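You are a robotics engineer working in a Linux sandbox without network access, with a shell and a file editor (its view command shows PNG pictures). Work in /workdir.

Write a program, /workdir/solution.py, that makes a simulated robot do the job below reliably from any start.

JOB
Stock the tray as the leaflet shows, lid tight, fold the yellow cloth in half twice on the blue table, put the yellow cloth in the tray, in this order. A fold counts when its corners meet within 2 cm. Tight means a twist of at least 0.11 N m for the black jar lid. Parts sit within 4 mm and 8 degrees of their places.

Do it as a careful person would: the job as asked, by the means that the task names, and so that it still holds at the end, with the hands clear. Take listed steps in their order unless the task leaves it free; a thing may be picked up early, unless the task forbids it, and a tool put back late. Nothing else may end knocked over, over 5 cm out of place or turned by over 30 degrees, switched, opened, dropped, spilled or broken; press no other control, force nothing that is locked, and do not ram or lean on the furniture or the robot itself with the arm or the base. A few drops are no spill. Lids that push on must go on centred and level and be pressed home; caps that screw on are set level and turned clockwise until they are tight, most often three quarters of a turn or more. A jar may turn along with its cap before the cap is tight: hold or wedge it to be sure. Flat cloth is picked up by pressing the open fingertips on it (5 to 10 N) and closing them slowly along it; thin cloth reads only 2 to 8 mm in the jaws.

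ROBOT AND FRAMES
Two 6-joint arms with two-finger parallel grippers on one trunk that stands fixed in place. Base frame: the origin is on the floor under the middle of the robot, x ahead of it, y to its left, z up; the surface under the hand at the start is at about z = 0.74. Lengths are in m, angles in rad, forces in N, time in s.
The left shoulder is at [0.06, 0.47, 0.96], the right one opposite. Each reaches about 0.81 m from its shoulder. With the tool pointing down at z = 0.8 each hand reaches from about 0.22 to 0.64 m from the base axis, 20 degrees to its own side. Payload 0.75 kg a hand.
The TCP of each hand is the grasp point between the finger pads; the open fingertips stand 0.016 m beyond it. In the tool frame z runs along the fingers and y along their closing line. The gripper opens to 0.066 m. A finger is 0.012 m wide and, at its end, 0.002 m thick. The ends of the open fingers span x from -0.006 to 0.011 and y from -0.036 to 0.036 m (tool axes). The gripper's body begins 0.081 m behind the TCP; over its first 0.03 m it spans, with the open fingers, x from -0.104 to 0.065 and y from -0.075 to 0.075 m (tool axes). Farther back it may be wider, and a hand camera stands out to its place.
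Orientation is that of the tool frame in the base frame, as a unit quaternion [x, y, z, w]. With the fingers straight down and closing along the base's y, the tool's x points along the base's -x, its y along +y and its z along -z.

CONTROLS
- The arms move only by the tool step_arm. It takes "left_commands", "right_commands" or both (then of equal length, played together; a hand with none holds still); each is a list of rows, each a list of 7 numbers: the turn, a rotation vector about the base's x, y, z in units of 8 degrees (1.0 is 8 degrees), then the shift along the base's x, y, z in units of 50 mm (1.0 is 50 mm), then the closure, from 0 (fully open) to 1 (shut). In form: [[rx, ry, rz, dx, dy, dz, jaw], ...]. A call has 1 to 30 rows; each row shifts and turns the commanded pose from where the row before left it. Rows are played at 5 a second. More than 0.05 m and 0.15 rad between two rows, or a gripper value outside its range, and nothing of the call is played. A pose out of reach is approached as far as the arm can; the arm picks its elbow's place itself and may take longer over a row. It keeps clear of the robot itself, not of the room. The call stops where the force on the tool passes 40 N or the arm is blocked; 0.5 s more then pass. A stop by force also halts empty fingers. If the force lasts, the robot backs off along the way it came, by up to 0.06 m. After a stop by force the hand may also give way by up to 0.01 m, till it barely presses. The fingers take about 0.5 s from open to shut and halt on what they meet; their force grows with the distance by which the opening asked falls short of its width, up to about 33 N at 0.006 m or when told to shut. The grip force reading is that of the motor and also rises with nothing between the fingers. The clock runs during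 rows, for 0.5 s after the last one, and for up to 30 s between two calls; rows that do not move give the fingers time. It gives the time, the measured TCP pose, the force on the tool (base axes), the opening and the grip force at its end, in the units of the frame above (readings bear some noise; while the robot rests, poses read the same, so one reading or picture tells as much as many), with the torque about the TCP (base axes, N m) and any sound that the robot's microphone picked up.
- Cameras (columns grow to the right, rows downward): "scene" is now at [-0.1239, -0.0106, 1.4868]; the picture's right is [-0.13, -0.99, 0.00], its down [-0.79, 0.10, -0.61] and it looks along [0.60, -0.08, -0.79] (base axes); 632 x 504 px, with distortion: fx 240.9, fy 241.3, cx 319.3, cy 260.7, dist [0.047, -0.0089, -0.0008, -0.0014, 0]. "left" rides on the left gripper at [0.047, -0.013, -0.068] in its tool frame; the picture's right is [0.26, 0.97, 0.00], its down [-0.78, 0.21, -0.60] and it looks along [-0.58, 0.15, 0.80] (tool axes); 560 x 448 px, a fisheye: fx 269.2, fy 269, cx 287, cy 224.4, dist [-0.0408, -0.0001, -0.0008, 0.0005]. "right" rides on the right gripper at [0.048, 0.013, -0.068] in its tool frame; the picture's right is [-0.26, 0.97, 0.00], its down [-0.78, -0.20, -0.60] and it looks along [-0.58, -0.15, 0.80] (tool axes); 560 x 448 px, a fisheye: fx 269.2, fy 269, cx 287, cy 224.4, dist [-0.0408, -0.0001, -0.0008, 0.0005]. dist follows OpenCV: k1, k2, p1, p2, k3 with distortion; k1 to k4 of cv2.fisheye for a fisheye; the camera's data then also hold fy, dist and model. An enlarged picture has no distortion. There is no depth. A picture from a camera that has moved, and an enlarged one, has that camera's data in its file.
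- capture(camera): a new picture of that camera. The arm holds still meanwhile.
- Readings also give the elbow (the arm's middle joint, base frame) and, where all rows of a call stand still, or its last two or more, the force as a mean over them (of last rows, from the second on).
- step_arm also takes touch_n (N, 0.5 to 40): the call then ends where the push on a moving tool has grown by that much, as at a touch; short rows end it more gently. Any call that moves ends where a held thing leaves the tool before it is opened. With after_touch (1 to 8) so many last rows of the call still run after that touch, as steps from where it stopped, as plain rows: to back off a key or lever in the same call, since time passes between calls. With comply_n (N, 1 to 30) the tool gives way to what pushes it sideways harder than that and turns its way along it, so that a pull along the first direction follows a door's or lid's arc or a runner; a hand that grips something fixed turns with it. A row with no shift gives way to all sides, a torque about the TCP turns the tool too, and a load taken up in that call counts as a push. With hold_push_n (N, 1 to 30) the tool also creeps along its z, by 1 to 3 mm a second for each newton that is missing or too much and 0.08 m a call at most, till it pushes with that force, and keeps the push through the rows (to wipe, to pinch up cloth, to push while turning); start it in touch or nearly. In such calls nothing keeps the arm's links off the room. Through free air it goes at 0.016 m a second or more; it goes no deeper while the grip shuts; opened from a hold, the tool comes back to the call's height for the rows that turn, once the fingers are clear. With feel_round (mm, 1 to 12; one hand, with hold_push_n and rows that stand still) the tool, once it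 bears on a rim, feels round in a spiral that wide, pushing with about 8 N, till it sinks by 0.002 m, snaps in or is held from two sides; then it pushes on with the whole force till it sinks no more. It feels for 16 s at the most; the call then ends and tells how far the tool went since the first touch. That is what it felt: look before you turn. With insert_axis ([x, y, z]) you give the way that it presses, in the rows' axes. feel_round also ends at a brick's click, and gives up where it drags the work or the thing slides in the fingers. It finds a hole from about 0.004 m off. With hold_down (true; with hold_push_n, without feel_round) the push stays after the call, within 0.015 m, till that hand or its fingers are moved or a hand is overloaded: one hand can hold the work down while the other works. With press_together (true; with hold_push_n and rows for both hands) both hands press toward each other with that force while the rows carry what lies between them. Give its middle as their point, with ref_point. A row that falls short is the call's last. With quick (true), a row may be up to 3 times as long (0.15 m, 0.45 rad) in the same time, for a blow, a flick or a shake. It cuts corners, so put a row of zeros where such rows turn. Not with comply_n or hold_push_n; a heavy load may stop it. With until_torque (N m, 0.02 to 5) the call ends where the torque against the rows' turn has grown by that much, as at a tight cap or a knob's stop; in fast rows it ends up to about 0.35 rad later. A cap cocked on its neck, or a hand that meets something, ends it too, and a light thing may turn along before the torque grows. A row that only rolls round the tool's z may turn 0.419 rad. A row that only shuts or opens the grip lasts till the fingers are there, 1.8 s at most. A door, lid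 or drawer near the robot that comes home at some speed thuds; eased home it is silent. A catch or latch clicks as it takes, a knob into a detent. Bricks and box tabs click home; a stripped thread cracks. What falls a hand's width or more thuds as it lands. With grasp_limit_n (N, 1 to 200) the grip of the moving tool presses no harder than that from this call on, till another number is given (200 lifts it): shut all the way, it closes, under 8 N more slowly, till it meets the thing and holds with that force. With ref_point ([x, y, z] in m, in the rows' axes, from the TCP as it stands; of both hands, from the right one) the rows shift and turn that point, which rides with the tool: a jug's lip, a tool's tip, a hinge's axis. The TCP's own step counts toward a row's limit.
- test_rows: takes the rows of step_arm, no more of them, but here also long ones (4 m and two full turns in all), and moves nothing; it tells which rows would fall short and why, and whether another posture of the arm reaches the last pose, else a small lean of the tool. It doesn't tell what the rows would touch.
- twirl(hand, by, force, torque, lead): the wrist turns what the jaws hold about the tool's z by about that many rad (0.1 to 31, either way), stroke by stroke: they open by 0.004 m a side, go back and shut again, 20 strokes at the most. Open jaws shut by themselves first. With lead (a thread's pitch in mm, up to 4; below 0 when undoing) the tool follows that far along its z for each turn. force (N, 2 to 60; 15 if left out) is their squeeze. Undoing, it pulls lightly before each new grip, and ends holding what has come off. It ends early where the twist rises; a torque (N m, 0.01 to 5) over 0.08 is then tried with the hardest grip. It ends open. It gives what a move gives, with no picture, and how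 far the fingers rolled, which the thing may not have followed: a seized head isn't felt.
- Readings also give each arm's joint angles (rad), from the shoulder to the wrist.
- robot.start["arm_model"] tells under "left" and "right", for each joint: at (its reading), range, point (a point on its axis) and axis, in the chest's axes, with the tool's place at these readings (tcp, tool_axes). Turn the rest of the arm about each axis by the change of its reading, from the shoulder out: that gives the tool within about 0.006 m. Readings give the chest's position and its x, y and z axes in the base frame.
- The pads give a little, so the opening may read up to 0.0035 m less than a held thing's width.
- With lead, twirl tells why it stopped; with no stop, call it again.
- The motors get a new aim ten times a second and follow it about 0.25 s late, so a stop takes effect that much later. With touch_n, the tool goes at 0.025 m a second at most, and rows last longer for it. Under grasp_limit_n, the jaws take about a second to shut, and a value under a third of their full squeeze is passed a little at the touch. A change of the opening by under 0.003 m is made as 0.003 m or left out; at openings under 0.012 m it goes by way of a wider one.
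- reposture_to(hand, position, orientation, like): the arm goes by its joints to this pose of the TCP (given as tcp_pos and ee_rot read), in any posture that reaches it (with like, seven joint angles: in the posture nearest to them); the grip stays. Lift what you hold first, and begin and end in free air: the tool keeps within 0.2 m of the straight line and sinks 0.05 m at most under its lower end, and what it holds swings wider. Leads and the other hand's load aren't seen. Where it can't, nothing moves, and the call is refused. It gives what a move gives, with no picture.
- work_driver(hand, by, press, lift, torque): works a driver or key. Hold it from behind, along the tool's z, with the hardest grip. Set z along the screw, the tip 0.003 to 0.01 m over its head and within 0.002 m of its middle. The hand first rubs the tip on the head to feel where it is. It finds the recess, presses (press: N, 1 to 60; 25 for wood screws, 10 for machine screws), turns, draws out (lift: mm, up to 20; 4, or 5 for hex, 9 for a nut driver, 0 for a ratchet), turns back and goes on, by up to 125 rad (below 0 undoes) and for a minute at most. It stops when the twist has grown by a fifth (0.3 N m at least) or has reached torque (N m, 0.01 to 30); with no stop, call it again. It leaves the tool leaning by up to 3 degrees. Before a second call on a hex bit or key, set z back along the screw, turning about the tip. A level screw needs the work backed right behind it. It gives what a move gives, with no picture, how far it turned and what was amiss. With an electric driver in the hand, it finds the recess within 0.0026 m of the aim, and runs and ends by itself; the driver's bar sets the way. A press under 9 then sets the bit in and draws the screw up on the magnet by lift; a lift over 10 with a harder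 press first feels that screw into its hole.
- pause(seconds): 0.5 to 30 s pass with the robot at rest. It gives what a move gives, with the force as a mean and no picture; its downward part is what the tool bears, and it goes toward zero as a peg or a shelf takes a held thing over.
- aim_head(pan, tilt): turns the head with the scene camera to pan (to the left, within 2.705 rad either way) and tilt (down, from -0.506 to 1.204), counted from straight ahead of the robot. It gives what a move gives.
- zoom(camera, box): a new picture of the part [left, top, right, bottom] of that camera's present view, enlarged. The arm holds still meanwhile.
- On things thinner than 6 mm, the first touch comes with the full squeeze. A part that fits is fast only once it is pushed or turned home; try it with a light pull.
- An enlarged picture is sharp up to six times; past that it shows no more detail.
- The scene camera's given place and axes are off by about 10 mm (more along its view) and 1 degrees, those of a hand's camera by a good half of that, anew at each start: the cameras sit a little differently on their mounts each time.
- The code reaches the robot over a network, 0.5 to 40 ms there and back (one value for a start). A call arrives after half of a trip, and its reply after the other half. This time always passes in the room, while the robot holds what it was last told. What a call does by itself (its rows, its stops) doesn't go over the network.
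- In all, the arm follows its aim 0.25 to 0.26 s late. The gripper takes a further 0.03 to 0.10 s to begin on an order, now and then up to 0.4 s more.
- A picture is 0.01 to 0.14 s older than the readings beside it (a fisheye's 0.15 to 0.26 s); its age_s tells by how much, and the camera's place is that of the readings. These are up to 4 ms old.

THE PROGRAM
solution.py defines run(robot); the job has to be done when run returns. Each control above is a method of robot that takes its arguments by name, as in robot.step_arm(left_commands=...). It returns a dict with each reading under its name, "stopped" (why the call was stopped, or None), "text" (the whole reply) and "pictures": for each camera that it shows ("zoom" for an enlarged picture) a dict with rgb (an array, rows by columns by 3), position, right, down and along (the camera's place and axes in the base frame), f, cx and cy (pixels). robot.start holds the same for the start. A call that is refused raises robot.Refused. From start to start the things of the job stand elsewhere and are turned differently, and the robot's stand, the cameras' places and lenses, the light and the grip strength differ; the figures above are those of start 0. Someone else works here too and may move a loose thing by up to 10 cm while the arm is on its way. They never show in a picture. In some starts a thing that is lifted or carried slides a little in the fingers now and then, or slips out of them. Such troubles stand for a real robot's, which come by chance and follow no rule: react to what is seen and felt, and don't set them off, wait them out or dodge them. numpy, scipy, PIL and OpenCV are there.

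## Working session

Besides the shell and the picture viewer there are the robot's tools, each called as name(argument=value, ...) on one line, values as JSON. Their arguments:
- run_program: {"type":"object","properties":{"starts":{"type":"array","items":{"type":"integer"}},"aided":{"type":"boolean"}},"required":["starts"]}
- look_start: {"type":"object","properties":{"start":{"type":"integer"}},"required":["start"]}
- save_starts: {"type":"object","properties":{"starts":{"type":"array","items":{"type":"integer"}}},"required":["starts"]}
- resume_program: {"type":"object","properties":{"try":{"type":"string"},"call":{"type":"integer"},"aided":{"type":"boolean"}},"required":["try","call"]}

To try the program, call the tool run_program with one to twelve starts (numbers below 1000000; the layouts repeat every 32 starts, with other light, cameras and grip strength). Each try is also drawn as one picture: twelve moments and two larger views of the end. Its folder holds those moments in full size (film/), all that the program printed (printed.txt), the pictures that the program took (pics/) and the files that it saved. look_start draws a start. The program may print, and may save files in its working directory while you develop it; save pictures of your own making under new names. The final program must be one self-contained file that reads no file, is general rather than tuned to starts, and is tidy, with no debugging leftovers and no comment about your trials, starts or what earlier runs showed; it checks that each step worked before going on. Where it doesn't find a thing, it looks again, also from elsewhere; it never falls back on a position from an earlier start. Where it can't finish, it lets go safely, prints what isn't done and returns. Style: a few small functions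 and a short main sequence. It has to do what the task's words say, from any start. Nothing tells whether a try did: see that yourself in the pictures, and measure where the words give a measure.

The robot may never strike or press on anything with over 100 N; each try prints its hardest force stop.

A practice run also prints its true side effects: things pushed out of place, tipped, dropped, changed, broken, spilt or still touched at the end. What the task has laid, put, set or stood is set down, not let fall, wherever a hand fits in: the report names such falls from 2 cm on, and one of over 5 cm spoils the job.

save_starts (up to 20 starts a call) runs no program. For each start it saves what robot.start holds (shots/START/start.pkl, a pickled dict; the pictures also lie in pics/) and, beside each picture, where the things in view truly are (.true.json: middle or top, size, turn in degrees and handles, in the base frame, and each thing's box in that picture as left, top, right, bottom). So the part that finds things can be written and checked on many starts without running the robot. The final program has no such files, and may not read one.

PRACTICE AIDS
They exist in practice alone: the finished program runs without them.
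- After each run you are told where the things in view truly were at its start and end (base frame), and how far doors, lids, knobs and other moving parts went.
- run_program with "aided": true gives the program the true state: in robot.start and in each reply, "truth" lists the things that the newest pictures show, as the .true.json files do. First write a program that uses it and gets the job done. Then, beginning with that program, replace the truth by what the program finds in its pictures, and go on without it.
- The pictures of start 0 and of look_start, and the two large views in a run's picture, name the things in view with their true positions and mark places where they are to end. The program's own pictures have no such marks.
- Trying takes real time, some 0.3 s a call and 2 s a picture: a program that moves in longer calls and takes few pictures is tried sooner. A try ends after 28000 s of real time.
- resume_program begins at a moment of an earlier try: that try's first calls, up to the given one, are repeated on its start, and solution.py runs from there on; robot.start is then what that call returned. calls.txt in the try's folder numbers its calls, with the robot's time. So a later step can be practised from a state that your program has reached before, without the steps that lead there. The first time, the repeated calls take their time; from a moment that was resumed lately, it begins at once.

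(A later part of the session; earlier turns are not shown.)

```bash
cd /workdir; wc -l src/*.py; cat src/85_handling.py
```

```text
   94 src/10_geometry.py
  145 src/20_view.py
  258 src/30_arm.py
   80 src/40_tray.py
  145 src/50_parts.py
  209 src/60_bench.py
  310 src/70_stock.py
  129 src/80_cloth.py
  433 src/85_handling.py
   43 src/90_main.py
 1846 total
# ---------------------------------------------------------------- handling the cloth

SPANS = {1: 0.03, 4: 0.04}  # by layers: how far apart the fingers are set down for a pinch at the rim
PRELOAD = 2
SQUEEZE = 4


class Pick(namedtuple("Pick", "cost spot pose span")):
    """A tool pose from which the fingers, set down a span apart, pinch the cloth at a spot."""

    def moved(self, by):
        return self._replace(pose=shifted(self.pose, by), spot=self.spot._replace(at=self.spot.at + by, rim=self.spot.rim + by))


def fingertips(arm):
    return apply(arm.pose, TIPS)


def level(point, height=0.0):
    return np.r_[point[:2], TABLE + height]


def holding(*arms):
    return all(arm.closure == 1 and arm.width > 0.0008 for arm in arms)


def heading_of(arm, turn=0.0):
    """The hand's heading after turning it by some degrees, as far as its wrist can roll all over the table."""
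    ahead = bearing(arm.pose[:3, 3] - arm.shoulder)
    heading = ahead + wrapped(bearing(np.cross(arm.pose[:3, 1], UP)) - ahead) + turn
    return np.clip(heading, -130 - 35 * arm.sign, 130 - 35 * arm.sign)


def reaching(arm, grip):
    """Tool pose for this pose of the fingertips, tilted outward as far as the reach needs."""
    axis = unit(np.cross(grip[:3, 3] - arm.shoulder, UP))
    poses = [nudged(grip, np.r_[0, 0, 0, np.radians(tilt) * axis]) @ frame(-TIPS) for tilt in range(0, 75, 3)]
    return next((pose for pose in poses if arm.stretch(pose) < REACH - 0.018), poses[-1])


def carry(grips, way, speed=0.2):
    """Take the cloth through the poses of the way, in which `grips` gives each hand's fingertips."""
    def misses(pose):
        return max(length(fingertips(arm) - (pose @ grip)[:3, 3]) for arm, grip in grips.items())

    for _ in range(3):  # near the end of its reach, an arm's own friction can stop a move
        stopped = together({arm: [reaching(arm, pose @ grip) for pose in way] for arm, grip in grips.items()}, speed)
        if not holding(*grips) or not stopped and misses(way[-1]) < 0.015:
            break
        way = way[np.argmin([misses(pose) for pose in way]):]
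    if not holding(*grips) or misses(way[-1]) > 0.025:
        raise Trouble("the cloth could not be carried")


def draw_along(arm, points, turn=0.0, speed=0.2):
    carry({arm: tool((0, 0, 0), heading_of(arm, turn))}, [frame(point) for point in points], speed)


def toe(lean):
    """A leaning finger stands on its corner."""
    return TIPS + (np.clip(lean / 800, -0.006, 0.007), 0, 0)


def pinching(bench, arm, spot, heading, lean, things):
    """A way to close the fingers over the rim at a spot, with the outer one on the table."""
    span, rise = SPANS[spot.layers], THICK * (spot.layers - 0.4)
    centre = frame(level(spot.at + (0.008 - span / 2) * spot.out, rise / 2), rise / span * np.cross(UP, spot.out))
    pose = centre @ tool((0, 0, 0), heading, lean) @ frame(-toe(lean))
    roll = abs(wrapped(heading - bearing(spot.at - arm.shoulder))) / 90
    cost = effort(arm, pose, span, things) if bench.on_table(spot.at + 0.008 * spot.out) else np.inf
    return Pick(cost + abs(lean) / 12 + roll ** 2 + max(arm.stretch(pose) - 0.57, 0) * 100, spot, pose, span)


def best_pinching(bench, arm, spots, headings=None, leans=(0, 10, 20, -10, -20, 28, 36)):
    things, best = bench.obstacles(), Pick(np.inf, None, None, None)
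    for lean in leans:
        for spot in spots if abs(lean) / 12 < best.cost else ():
            picks = [pinching(bench, arm, spot, heading, lean, things) for heading in headings or bearing(spot.out) + np.array([90, -90])]
            best = min(best, *picks, key=lambda pick: pick.cost)
    return best


def bearing_down(*arms, sliding=None, push=6):
    """Options of a move that presses straight down: the soft arms are aimed aslant, but not along a way of sliding."""
    aslant = sum(unit(arm.give(-UP)) for arm in arms)
    return {"hold_push_n": push, "insert_axis": unit(aslant if sliding is None else aslant - sliding * (sliding @ aslant)).tolist()}


def sweep(arm, spot):
    """Bear down on the open fingertips and close them, while the inner one keeps its place and the outer one the table."""
    arm.play(arm.rest(5), **bearing_down(arm))
    start, span, arm.drive[1] = arm.pose, arm.width, 1
    inward, rise = np.array([0, -np.sign(start[:3, 1] @ spot.out), 0]) / 2, THICK * (spot.layers - 0.4)
    pivot = frame(apply(start, TIPS + span * inward) + arm.give(-PRELOAD * spot.out))
    widths = np.linspace(span, 0, 10)
    rolls = [rise * (1 / max(width, 0.018) - 1 / max(span, 0.018)) * np.cross(UP, spot.out) for width in widths]
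    poses = [pivot @ frame(turn=roll) @ frame(turn=turn_of(start)) @ frame(-TIPS - width * inward) for width, roll in zip(widths, rolls)]
    rows, arm.closure = arm.rows(poses + poses[-1:], [1] * 11), 1.0
    rows = [row[:6] + [closure_for(width)] for row, width in zip(rows, [span, *widths])]
    stopped = arm.play(rows + arm.rest(2), **bearing_down(arm, sliding=spot.out))
    trace("sweep", arm.side, arm.width, "moved", np.round(1000 * (fingertips(arm) - apply(start, TIPS)), 1), "of", round(500 * span), arm.force, (stopped or "")[:40])  #DEV
    if arm.width > 0.012:
        arm.closure = closure_for(arm.width)


def pinch(bench, arm, pick):
    """Pinch the cloth up where the hand's camera finds the spot; gives whether the hand holds it."""
    for _ in range(3 * (pick.cost < np.inf)):
        arm.closure = closure_for(pick.span)
        bench.travel(arm, arm.within_reach(pick.pose @ frame((0, 0, -0.09))))
        radius = length(pick.spot.rim - pick.spot.at).max() + 0.06
        shift, miss = Outline(bench, arm.look(), pick.spot.at, radius, pick.spot.layers).shift_of(pick.spot)
        trace("spot", arm.side, pick.spot.at, np.round(shift * 1000), round(miss * 1000, 1))  #DEV
        if miss > 0.0045:
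            break
        pick = pick.moved(shift)
        arm.move(raised(pick.pose, 0.03))
        arm.lower(shifted(pick.pose, unit(arm.give(UP)) * (0.004 + 0.001 * pick.spot.layers)))
        for _ in range(2):
            if arm.closure < 1:
                sweep(arm, pick.spot)
        trace("off", np.round(1000 * (fingertips(arm) - apply(pick.pose, TIPS) + pick.span / 2 * pick.spot.out), 1))  #DEV
        arm.rise(0.008, grasp_limit_n=SQUEEZE if pick.spot.layers == 1 else 200)
        arm.look(); trace("pinch", arm.side, pick.spot.at, round(bearing(pick.spot.out)), np.round(pick.pose[:3, 2], 2), "width", arm.width, 0, "tips", fingertips(arm), "truth", cloth_truth(arm), arm.reply[arm.side + "_grip_force"])  #DEV
        if holding(arm):
            return True
        pick = pick.moved(-0.006 * pick.spot.out)
        release(arm, width=pick.span)
    return False


def pinch_all(bench, picks):
    return all(pinch(bench, arm, pick) for arm, pick in picks.items())


def release(*arms, width=0.04, back=0.045):
    for arm in arms:
        arm.closure = closure_for(width)
    poses = {arm: raised(arm.pose, width / 2 * abs(arm.pose[2, 1])) for arm in arms}  # a tilted hand's lower finger sinks
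    together({arm: [pose] * 4 + [arm.within_reach(raised(pose @ frame(-back * UP), up)) for up in (0, 0.07)]
              for arm, pose in poses.items()}, 0.12, grasp_limit_n=200)


def put_down(bench):
    """Whatever the hands still hold of the cloth, lay it on the free table."""
    for arm in bench.arms[::-1]:
        if holding(arm) and not (arm is bench.right and holding(bench.left)):
            way = [level(fingertips(arm), 0.4), bench.spot(0.12, 0.15, 0.4), bench.spot(0.25, 0.22 + 0.1 * arm.sign, 0.04)]
            together({arm: [reaching(arm, tool(point, heading_of(arm))) for point in way]})
        release(arm)
        bench.park(arm)


def aside(bench, y, least):
    """How far from the tray to work so as to be at this y between the arms, but at least so far."""
    return max(y - bench.spot(0, 0)[1], least)


def between(bench):
    """The level pose between the two pinches whose y axis points from the right one to the left one."""
    left, right = map(fingertips, bench.arms)
    return frame((left + right) / 2, np.radians(bearing(left - right) - 90) * UP)


def over_edge(bench, y, *path):
    """Level poses at these distances behind the table's near edge and heights over it, y to the left of the tray."""
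    return [frame(bench.spot(x, y, z), turn_of(bench.desk)) for x, z in path]


def lay_out(bench, margin, drop):
    """Let the cloth hang from both hands by this drop before the table, draw it over the near edge and lower it."""
    yaw, span = bearing(bench.desk[:3, 0]), min(length(fingertips(bench.left) - fingertips(bench.right)), 0.34)
    turn, apart = wrapped(yaw - bearing(between(bench)[:3, 0])), np.clip((0.26 - span) * 5, 0, 0.5)
    trace("apart", round(span, 3), round(turn))  #DEV
    grips = {arm: frame((0, arm.sign * span / 2, 0), (-arm.sign * apart, 0, 0)) @ tool((0, 0, 0), heading_of(arm, turn) - yaw)
             for arm in bench.arms}
    start, way = between(bench), over_edge(bench, margin + span / 2, (0.07, drop + 0.05), (-0.03, drop + 0.03),
                                           (-0.03, drop - 0.05), (0.1, drop - 0.09), (drop - 0.025, 0.11))
    start[2, 3] = max(start[2, 3] + 0.1, TABLE + 0.14)
    carry(grips, [nudged(start, part * gap(start, way[0])) for part in np.linspace(0, 1, 5)] + way[1:2])
    carry(grips, way[2:], 0.12)
    things, paths = bench.obstacles(), {}
    for arm in bench.arms:
        poses = [reaching(arm, tool(level(fingertips(arm) + (0.12 - z) * 0.7 * bench.desk[:3, 0], z), heading_of(arm)))
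                 for z in np.arange(0.02, 0.1, 0.01)]
        paths[arm] = [next((pose for pose in poses if clearance(pose, 0.05, things) > 0.008), arm.pose)]
    together(paths, 0.12)


def bear_on(bench, poses, width, push):
    """Press on the cloth with the fingertips, so far apart, from these tool poses."""
    for arm, pose in poses.items():
        arm.closure = closure_for(width)
        bench.travel(arm, arm.within_reach(raised(pose, 0.05)))
        arm.move(arm.within_reach(raised(pose, 0.03)))
        arm.lower(raised(pose, 0.002))
    play_both({arm: arm.rest(5) for arm in poses}, **bearing_down(*poses, push=push))
    for arm in poses:
        arm.drive[1] = 1
        trace("bear", arm.side, np.round(gap(poses[arm], arm.pose) * ([1e3] * 3 + [57] * 3), 1), arm.force)  #DEV


def lift(*arms):
    """Come up off the cloth: at first the arms only unbend."""
    poses = {arm: arm.pose for arm in arms}
    play_both({arm: arm.rows([shifted(arm.pose, 0.012 * unit(arm.give(UP)))], [2]) for arm in arms})
    together({arm: [arm.within_reach(raised(pose, 0.05))] for arm, pose in poses.items()}, 0.1)


def ridging(bench, arm, at, heading, leans, span):
    """The least of these leans with which a hand can stand on a place of the cloth, and its pose there."""
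    things = bench.obstacles()
    for lean in leans:
        pose = nudged(tool(at, heading, lean), (0, 0, 0, 0, 0.008, 0)) @ frame(-toe(lean))
        if effort(arm, pose, span, things) < np.inf and arm.stretch(pose) < REACH - 0.012:
            return lean, pose
    raise Trouble("the cloth lies out of reach")


def gather(bench, poses, span):
    """Close the pressing fingers on the ridge that rises between them, and lift it."""
    bear_on(bench, poses, span, 8)
    state(bench, "down", True)  #DEV
    arms = list(poses)
    for again in (False, True):
        for arm in arms:
            arm.closure = 1.0
        rows = [[0.0] * 6 + [closure_for(width)] for width in [*np.arange(span, 0, -0.0036), 0, 0, 0]]
        for _ in range(3):  # the call may end early, where the ridge shifts in the fingers
            left = [row for row in rows if row[6] >= closure_for(min(arm.width for arm in arms))]
            stopped = play_both({arm: left for arm in arms}, **bearing_down(*arms, push=8))
            trace("closed", [(a.side, a.width) for a in arms], (stopped or "")[:60])  #DEV
            if not stopped:
                break
        arms = [arm for arm in arms if arm.width > 0.0058 and len(poses) > 1]
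        if again or not arms:
            break
        play_both({arm: rows[::-1][3:] for arm in arms}, **bearing_down(*arms, push=8))  # two ridges rose: smooth them out
    lift(*poses)
    state(bench, "risen", True)  #DEV
    if not holding(*poses):
        raise Trouble("the cloth could not be picked up")


# ---------------------------------------------------------------- spreading the cloth

# two tips and the picks to take them: none for a left hand that keeps its hold, only the left one's to fetch the right tip
Chord = namedtuple("Chord", "cost picks left right")


def trail(bench, over, out):
    """Lift the cloth over a place with the left hand, let it hang, and draw it out on the table; `out` is where the fingers close."""
    arm, way = bench.left, unit(bench.spot(0.3, 0.4) - bench.spot(0, 0))
    start = bench.spot(0.03, aside(bench, -0.135, 0.02))
    draw_along(arm, [level(fingertips(arm), 0.05), level(over, 0.25)])
    path = [(0.12, 0.48), (0, 0.48), (0.03, 0.44), (0.13, 0.39), (0.29, 0.23), (0.445, 0.04), (0.465, 0.02)]
    draw_along(arm, [level(start + far * way, z) for far, z in path], wrapped(2 * (bearing(way) - bearing(out))) / 2, 0.17)


def shake_out(bench, outline, last):
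    """Trail the cloth out by a tip, and give that tip's doubt. What lies farthest from the last hold is likely a corner."""
    tips, choices = list(outline.tips()), []
    fars = [0.2 if last is None else length(tip.at - last.at) for tip in tips]
    for tip, far in zip(tips, fars):
        pick = best_pinching(bench, bench.left, outline.spots(tip, VARIANT["shake"]))
        doubt = min(tip.doubt, 1) if far > max(0.25, max(fars) - 0.02) else tip.doubt + 1
        choices.append((pick.cost / 4 + doubt + 5 * (far < 0.12), doubt, pick))
    for _, doubt, pick in sorted(choices, key=lambda c: c[0])[:4]:
        if pinch(bench, bench.left, pick):
            trail(bench, (pick.spot.at + outline.centre) / 2, pick.spot.out)
            return doubt
    raise Trouble("the cloth could not be picked up")


def unfold(bench, in_tray):
    """Open the folded cloth by lifting its top layer; one that is in the tray comes back onto the table."""
    centre = apply(bench.tray.pose, (*Tray.WELL, 0)) if in_tray else see_cloth(bench).centre
    quad = see_closely(bench, centre, 4, in_tray).quad()
    arm, at = (bench.right, quad.pose[:3, 3]) if in_tray else (bench.left, quad.corners[1] + (0.045, -0.045, 0))
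    gather(bench, {arm: ridging(bench, arm, at, 90 * arm.sign, (0, -10, -20, -30), 0.022)[1]}, 0.022)
    if in_tray:
        put_down(bench)
    else:
        trail(bench, quad.pose[:3, 3], np.eye(3)[0])


def hands_apart(one, other):
    return all(hand_distance(apply(inv(a) @ b, BODY), OPEN).min() > 0.02 for a, b in ((one, other), (other, one)))


def chords(bench, outline, last, known):
    """Pairs of places by which the cloth may hang open. What is `known` of a tip counts more than its looks."""
    left, right = bench.arms
    tips = [tip._replace(doubt=min([tip.doubt, 3] + [k.doubt for k in known + [last] if k and length(k.at - tip.at) < 0.06]))
            for tip in outline.tips()]
    lefts = [({left: best_pinching(bench, left, outline.spots(tip, VARIANT["chord"]))}, tip) for tip in tips] + [({}, last)] * holding(left)
    for fetching, tip in lefts[:len(tips)]:
        pick = best_pinching(bench, right, outline.spots(tip, VARIANT["chord"]))
        for picks, other in lefts:
            far, doubts, effort_left = length(other.at - tip.at), tip.doubt + min(other.doubt, 3), sum(p.cost / 4 + 1.5 * holding(left) for p in picks.values())
            if far > 0.35 and last and length(other.at - last.at) < 0.06 and outline.share < 0.7:  # opposite corners would fold it in two
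                side = best_pinching(bench, right, outline.beside(tip, 0.09))
                yield Chord(effort_left + side.cost / 4 + doubts + 2, {**picks, right: side}, other, tip._replace(doubt=3))
            if 0.18 < far < 0.35:
                cost = effort_left + np.clip(3 * (1 - outline.share), 0.3, 1.5) * doubts
                cost += abs(far - 0.305) / 0.04 + outline.bulge(tip.at, other.at) / 0.01 + 4 * (far < 0.28 and outline.share > 0.6)
                if not known:
                    yield Chord(cost + fetching[left].cost / 4 + 8, fetching, other, tip)
                if cost + pick.cost < np.inf and (other.at - tip.at) @ bench.desk[:3, 1] > -0.05:
                    if hands_apart(pick.pose, picks[left].pose if picks else left.pose):
                        yield Chord(cost + pick.cost / 4, {**picks, right: pick}, other, tip)


def fetch(bench, chord):
    """Draw the tip in the left hand to where the right one can take it; gives the places of the chord's tips then."""
    arm, goal = bench.left, bench.spot(0.06, aside(bench, -0.1, 0.07))
    away = chord.left.at - goal
    turn = wrapped(2 * (bearing(away) - bearing(chord.picks[arm].spot.out))) / 2
    draw_along(arm, [level(fingertips(arm), 0.04), level(goal + 0.03 * unit(away), 0.04), level(goal, 0.015)], turn, 0.15)
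    release(arm)
    return [chord.right._replace(at=goal), chord.left._replace(at=goal + unit(away) * min(length(away), 0.3))]


def free_edge(bench, outline):
    """The picks at the two ends of the cloth's near edge, if that lies flat, whole and within reach."""
    end = outline.end(-bench.desk[:3, 0], 0.06)
    trace("step", round(outline.share, 2), "end", round(end.width, 3), round(end.flaw, 3), round(bearing(end.pose[:3, 0])))  #DEV
    if outline.share > 0.6 and abs(end.width - SIDE) < 0.028 and end.flaw < 0.02:
        picks = {arm: best_pinching(bench, arm, [outline.on_end(end, arm.sign, VARIANT['edge'])], [bearing(end.pose[:3, 0]) + 90 * arm.sign])
                 for arm in bench.arms}
        return picks if all(pick.cost < np.inf for pick in picks.values()) else None


def lies_flat(bench, outline, flaw):
    """Whether the cloth lies open and square to the table, with no corner turned in, where both hands reach its middle."""
    quad = outline.quad()
    x, y, _ = quad.pose[:3, 3] - bench.spot(0.18, aside(bench, 0.06, 0.2))
    trace("flat", np.round(quad.sides * 1000), np.round(quad.flaws * 1000), round(x, 3), round(y, 3), round(bearing(quad.pose[:3, 0])))  #DEV
    return (np.abs(quad.sides - SIDE + 0.003).max() < 0.009 and quad.flaws.max() < flaw and abs(x) < 0.03 and abs(y) < 0.05
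            and abs(bearing(quad.pose[:3, 0]) - bearing(bench.desk[:3, 0])) < 10)


def spread(bench):
    """Open the cloth out until it lies flat before the robot; gives its middle."""
    left, doubt, lays, known, last = bench.left, 3, 0, [], None
    for _ in range(40):
        if holding(left):
            last = Tip(level(fingertips(left)), None, doubt)
            if not VARIANT["keep"]:
                release(left)
        bench.park(*[arm for arm in bench.arms if not holding(arm)])
        outline = see_cloth(bench)
        snap(bench, "spread", outline)  #DEV
        edge = free_edge(bench, outline) if lays < 8 else None
        if edge and holding(left):
            release(left)
            continue
        if edge and lies_flat(bench, outline, 0.014 + 0.002 * lays):
            return outline.centre
        good = [chord for chord in chords(bench, outline, last, known) if chord.cost < 16] if not edge and lays < 6 else []
        chord, known = min(good, key=lambda chord: chord.cost, default=None), []
        trace("chord", *((round(chord.cost, 1), {a.side: p.spot.at.round(2)[:2] for a, p in chord.picks.items()}, round(chord.left.doubt, 1), round(chord.right.doubt, 1)) if chord else ()))  #DEV
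        picks = chord.picks if chord else edge
        if holding(left) and (not picks or left in picks):
            release(left)
            if not picks:
                bench.park()
                outline = see_cloth(bench)
        if not picks:
            doubt, lays = shake_out(bench, outline, last), 0
        elif not pinch_all(bench, picks):
            release(*picks)
            lays += 1.5
        elif bench.right not in picks:
            known, lays = fetch(bench, chord), lays + 0.5
        else:
            margin, drop = (0.085, 0.29) if edge or chord.right.doubt < 2 or outline.share > 0.7 else (0.1, 0.26)
            lay_out(bench, aside(bench, -0.08, margin), drop)
            release(*bench.arms[not edge:])
            doubt, lays = 0.5 + (0 if edge else chord.left.doubt), lays + 1
        last = None
    raise Trouble("the cloth could not be spread out")


# ---------------------------------------------------------------- folding the cloth

def fold(bench, outline):
    """Lift the cloth along its middle so that its halves hang together, and draw it over the near edge onto the table."""
    quad, first, span = outline.quad(), outline.layers == 1, 0.036
    half, yaw = (quad.sides[0] + quad.sides[2]) / 4, bearing(quad.pose[:3, 0])
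    stands = {arm: ridging(bench, arm, apply(quad.pose, (0, arm.sign * (half - inset), 0)), yaw + 90 * arm.sign,
                           (-8, -18, -26, -34)[not first:], span) for arm, inset in zip(bench.arms, (0.022, 0.017))}
    gather(bench, {arm: pose for arm, (_, pose) in stands.items()}, span)
    apart = (fingertips(bench.left) - fingertips(bench.right)) @ quad.pose[:3, 1]
    grips = {arm: tool((0, arm.sign * apart / 2, 0), 90 * arm.sign, lean) for arm, (lean, _) in stands.items()}
    y = aside(bench, 0.06, 0.2) if first else aside(bench, 0.0, 0.125)
    carry(grips, [raised(quad.pose, 0.17), *over_edge(bench, y, (0.07, 0.2), (-0.03, 0.19))], 0.15)
    carry(grips, over_edge(bench, y, (-0.03, 0.075), (0.04, 0.06), (0.15, 0.055), (0.172, 0.04), (0.185, 0.018 + 0.003 * outline.layers)), 0.11)
    release(*grips, width=0.035, back=0.03)
    return see_closely(bench, bench.spot(0.11, y), 2 * outline.layers)


def turn_strip(bench, outline):
    """Draw the strip round under two fingertips, till its right end faces the robot."""
    start = outline.quad().pose
    goal = frame(bench.spot(0.185, aside(bench, 0.07, 0.125), start[2, 3] - TABLE), turn_of(bench.desk) - np.pi / 2 * UP)
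    grips = {arm: tool((0.035 * arm.sign, 0.12 * arm.sign, 0), 130 - 40 * arm.sign) for arm in bench.arms}
    bear_on(bench, {arm: reaching(arm, start @ grip) for arm, grip in grips.items()}, 0, 6)
    way = [nudged(start, gap(start, goal) * np.repeat([min(1.4 * part, 1), part], 3)) for part in np.linspace(0, 1, 7)[1:]]
    spots = {arm: shifted(grip, apply(inv(start), fingertips(arm)) - grip[:3, 3]) for arm, grip in grips.items()}
    together({arm: [reaching(arm, pose @ grip) for pose in way] for arm, grip in spots.items()}, 0.11,
             **bearing_down(*grips, sliding=np.eye(3)[0]))
    lift(*grips)
    return see_closely(bench, goal[:3, 3], 2)


def stow(bench, outline):
    """Draw the folded cloth by its last crease round and over the tray's wall, so that its layers stay flat."""
    arm, (left, _, _, right) = bench.right, outline.quad().corners
    spot = outline.spot((left + right) / 2, unit(np.cross(left - right, UP)))
    if not pinch(bench, arm, best_pinching(bench, arm, [spot], [bearing(spot.out) + 90], (12, 20, 28, 36, 44))):
        raise Trouble("the folded cloth could not be picked up")
    state(bench, "stow1")  #DEV
    well, height = bench.tray.pose @ frame((*Tray.WELL, 0)), 0.055
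    (x, y, _), yaw = apply(inv(well), spot.at - SIDE / 4 * spot.out), np.radians(wrapped(bearing(spot.out) - bearing(well[:3, 0])))
    way = [frame((x + 0.075 * np.sin(a), y - 0.05 + 0.05 * np.cos(a), 0.04), (yaw * (1 - a / 1.57) - a) * UP) for a in np.linspace(0, 1.57, 6)]
    way = way[:3] + [raised(pose, 0.015) for pose in way[3:]] + [frame((0, y, z), -1.57 * UP) for y, z in ((0.03, height), (-0.005, 0.02))]
    for part in (way[:2], way[2:]):
        carry({arm: tool((SIDE / 4 - 0.032, 0, 0), 90, 12)}, [well @ pose for pose in part], 0.08)
    release(arm, width=0.05)
    return see_closely(bench, well[:3, 3], 4, in_tray=True)
```

```bash
cd /workdir; cat src/80_cloth.py src/90_main.py
```

```text
# ---------------------------------------------------------------- seeing the cloth

SIDE, THICK = 0.32, 0.002  # of the square cloth
INSET = 0.028  # how far from a corner its edge is pinched: a pinch leaves a pleat, which must spare the corner

Spot = namedtuple("Spot", "at out layers rim")  # a place on the rim, the way out from there, and the rim round it
Tip = namedtuple("Tip", "at sides doubt")  # the doubt is under 1.5 for a true corner lying flat
End = namedtuple("End", "pose width flaw")  # x points out of a square end; the flaw is how far it is from square
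# corners from the far left one on, anticlockwise; the sides that end in them; how far the cloth keeps from each corner
Quad = namedtuple("Quad", "pose corners sides flaws")


class Outline:
    """The cloth's outline in one picture, on the table or else in the tray."""

    def __init__(self, bench, view, centre=(0.53, 0.1), radius=0.46, layers=1, in_tray=False):
        grid = plane_grid(np.subtract(centre[:2], radius), np.add(centre[:2], radius), 0.001,
                          TABLE + THICK * layers + Tray.FLOOR * in_tray)
        pixels = view.project(grid)
        rgb = sample(view.plain, pixels)
        yellow = rgb @ ((-1.2, 2.4, -1.2) if in_tray else (1, 1, -2)) / (rgb.sum(-1) + 15) > 0.13
        zone = bench.tray.covers(grid - (0.012, 0, 0), 0.014)
        shown = view.contains(pixels) & (zone if in_tray else bench.on_table(grid, 0.002) & ~zone)
        yellow = cv2.morphologyEx(np.uint8(yellow & shown & (rgb.sum(-1) > 75)), cv2.MORPH_OPEN, np.ones((2, 2)), anchor=(0, 0))
        rims = cv2.findContours(largest(yellow > 0), cv2.RETR_EXTERNAL, cv2.CHAIN_APPROX_NONE)[0]
        if not rims or len(rims[0]) < 100:
            raise Trouble("the cloth was not found")
        j, i = rims[0][:, 0].T
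        self.share, self.centre = cv2.contourArea(rims[0]) / 1e6 / SIDE ** 2, grid[i, j].mean(0)
        free = cv2.erode(np.uint8(shown), np.ones((5, 5)), borderValue=0)[i, j] & ~view.hidden(grid[i, j])
        along = np.cumsum(np.r_[0, length(np.diff(cv2.blur(grid[i, j], (1, 5)), axis=0))])
        even = np.searchsorted(along, np.arange(0, along[-1], 0.001))
        self.points, self.free, self.view, self.layers = grid[i, j][even], free[even] > 0, view, layers

    def tips(self):
        """The outline's pointed places."""
        points = self.points
        before, after = np.roll(points, 12, 0) - points, np.roll(points, -12, 0) - points
        sharp = (unit(before) * unit(after)).sum(1)
        peaks = sharp == np.max([np.roll(sharp, k) for k in range(-10, 11)], 0)
        for k in np.flatnonzero(peaks & (sharp > -0.7) & (np.cross(before, after)[:, 2] < 0)):
            arms = [(k + way * np.arange(4, 24)) % len(points) for way in (1, -1)]
            if self.free[np.concatenate(arms)].all():
                middles = np.array([points[arm].mean(0) for arm in arms])
                sides = unit([np.linspace(-1, 1, len(arm)) @ (points[arm] - points[k]) for arm in arms])
                bent = max(np.cross(points[arm] - middle, side)[:, 2].std() for arm, middle, side in zip(arms, middles, sides))
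                meet = middles[0] + sides[0] * np.linalg.lstsq(sides.T * [1, -1], middles[1] - middles[0], rcond=None)[0][0]
                blunt, angle = length(points - meet).min(), np.degrees(np.arccos(np.clip(sides[0] @ sides[1], -1, 1)))
                at = meet if blunt < 0.003 else points[k]
                doubt = max(blunt + 2 * bent - 0.003, 0) / 0.002 + abs(angle - 90) / 10 + self.creases(at, sides)
                yield Tip(at, sides, doubt)

    def creases(self, at, sides):
        """How strongly shadows of folds or other layers show just inside a tip."""
        patch = at + plane_grid((0.004, 0.004), (0.036, 0.036), 0.001, 0)[..., :2] @ sides
        shade = np.log(blur(sample(self.view.rgb, self.view.project(patch))[..., :2].sum(-1), 1.5) + 1)
        return np.clip((np.percentile(np.hypot(*np.gradient(shade)), 95) - 0.01) / 0.015, 0, 2.5)

    def spot(self, at, out, around=0.045):
        return Spot(at, out, self.layers, self.points[length(self.points - at) < around][::round(around / 0.015)])

    def spots(self, tip, inset=INSET):
        """The two places beside a tip where the fingers can close along one of its sides."""
        wide = max(abs(np.cross(*tip.sides)[2]), 0.6)
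        return [self.spot(tip.at + inset / wide * edge, -side) for edge, side in (tip.sides, tip.sides[::-1])]

    def on_end(self, end, side, inset):
        """The place on a square end this far from its left (1) or right (-1) corner, as seen from outside."""
        return self.spot(apply(end.pose, (0, side * (inset - end.width / 2), 0)), end.pose[:3, 0])

    def beside(self, tip, far):
        """The two places on the rim this far from a tip."""
        k = length(self.points - tip.at).argmin()
        runs = [self.points[(k + round(way * far * 1000) + np.array([-15, 0, 15])) % len(self.points)] for way in (1, -1)]
        return [self.spot(at, unit(np.cross(after - before, UP))) for before, at, after in runs]

    def bulge(self, start, end):
        """How far the rim keeps from the straight line between two of its places."""
        return cKDTree(self.points).query(np.linspace(start, end, 12)[2:-2])[0].max()

    def shift_of(self, spot):
        """How far the rim round a spot has to be shifted to lie on this outline, and how well it then does."""
        shifts = plane_grid((-0.03, -0.03), (0.03, 0.03), 0.001, 0).reshape(-1, 3)
        rim = spot.rim[self.view.contains(self.view.project(spot.rim))]
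        misses = np.minimum(cKDTree(self.points).query(rim + shifts[:, None])[0], 0.006).mean(1)
        best = (misses + 0.02 * length(shifts)).argmin()
        return shifts[best], misses[best]

    def end(self, out, depth=0.1):
        """The best fit of a square end that faces about this way."""
        fits = []
        for turn in np.radians(bearing(out) + np.arange(-40, 40.1, 0.5)):
            x, y, _ = apply(frame(turn=-turn * UP), self.points).T
            x, y = x[x > x.max() - depth], y[x > x.max() - depth]
            front, left, right = (np.median(v[v > v.max() - 0.015]) for v in (x, y, -y))
            misses = np.abs([x - front, y - left, y + right]).min(0)
            pose = frame(turn=turn * UP) @ frame((front, (left - right) / 2, self.centre[2]))
            fits.append((np.minimum(misses, 0.008).mean(), pose, left + right))
        _, pose, width = min(fits, key=lambda fit: fit[0])
        edge = [(0, y, 0) for y in np.linspace(-width, width, 30) / 2] + [(-0.035, y / 2, 0) for y in (-width, width)]
        return End(pose, width, cKDTree(self.points).query(apply(pose, edge))[0].max())

    def quad(self):
        """The four straight sides that fit the outline best."""
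        middle, _, angle = cv2.minAreaRect(np.float32(self.points[:, :2]))
        lines = []
        for turn in np.radians(wrapped(4 * angle) / 4 + np.arange(0, 360, 90)):
            out, along, _ = apply(inv(frame((*middle, 0), turn * UP)), self.points).T
            side = self.points[(out > 0) & (abs(along) < 0.81 * along.max()), :2]
            dx, dy, x, y = cv2.fitLine(np.float32(side * 1000), cv2.DIST_WELSCH, 0, 0.01, 0.001).ravel()
            lines.append((dy, -dx, (dx * y - dy * x) / 1000))
        meets = np.cross(lines, np.roll(lines, -1, 0)).astype(float)
        corners = meets / meets[:, 2:] * (1, 1, self.centre[2])
        pose = frame(corners.mean(0), np.radians(bearing([1, -1, -1, 1] @ corners)) * UP)
        return Quad(pose, corners, length(corners - np.roll(corners, 1, 0)), cKDTree(self.points).query(corners)[0])


def see_cloth(bench):
    return Outline(bench, bench.look(bench.spot(0.2, 0.3), 0.33))


def see_closely(bench, centre, layers, in_tray=False):
    """The outline of the flat or folded cloth that lies round this centre."""
    bench.park()
    outline = Outline(bench, bench.look(centre, 0.21 if layers < 4 else 0.14), centre, 0.3, layers, in_tray)
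    quad = outline.quad(); trace("quad", layers, np.round(quad.sides * 1000), np.round(quad.flaws * 1000), quad.pose[:3, 3], round(bearing(quad.pose[:3, 0]), 1)); state(bench, "seen%d" % (layers + in_tray))  #DEV
    return outline


# ---------------------------------------------------------------- the job

def set_up(bench):
    bench.park()
    bench.find_tray()
    bench.calibrate()
    bench.map_table()


def fold_and_stow(bench):
    """Fold the cloth twice and put it in the tray; whatever goes wrong, spread it out and begin again."""
    bench.heap = bench.heap[:0]
    for attempts_left in reversed(range(6)):
        try:
            checkpoint(bench, "cloth")  #DEV
            strip = turn_strip(bench, first_fold(bench))
            checkpoint(bench, "turned")  #DEV
            packet = second_fold(bench, take_strip(bench, strip))
            checkpoint(bench, "fold2")  #DEV
            return stow(bench, packet)
        except Trouble as trouble:
            trace("trouble", trouble); snap(bench, "trouble")  #DEV
            if not attempts_left:
                raise trouble
            put_down(bench)


def run(robot):
    robot = Rec(robot)  #DEV
    bench = Bench(robot)
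    jar, lid, *others = bench.parts
    steps = [("find the tray", set_up), ("stock the jar", stock, jar), ("set its lid on", stock, lid), ("tighten the lid", tighten, lid),
             *[("stock the " + part.name, stock, part) for part in others], ("fold the cloth and put it in the tray", fold_and_stow)]
    while steps:
        _, step, *things = steps[0]
        try:
            step(bench, *things)
        except (Trouble, robot.Refused) as trouble:
            print(f"Stopped: {trouble}. Not done: " + "; ".join(name for name, *_ in steps))
            return put_down(bench)
        trace("done", steps[0][0]); report() if "stick" in steps[0][0] else 0; checkpoint(bench, "step")  #DEV
        steps.pop(0)
    print("The job is done.")
```

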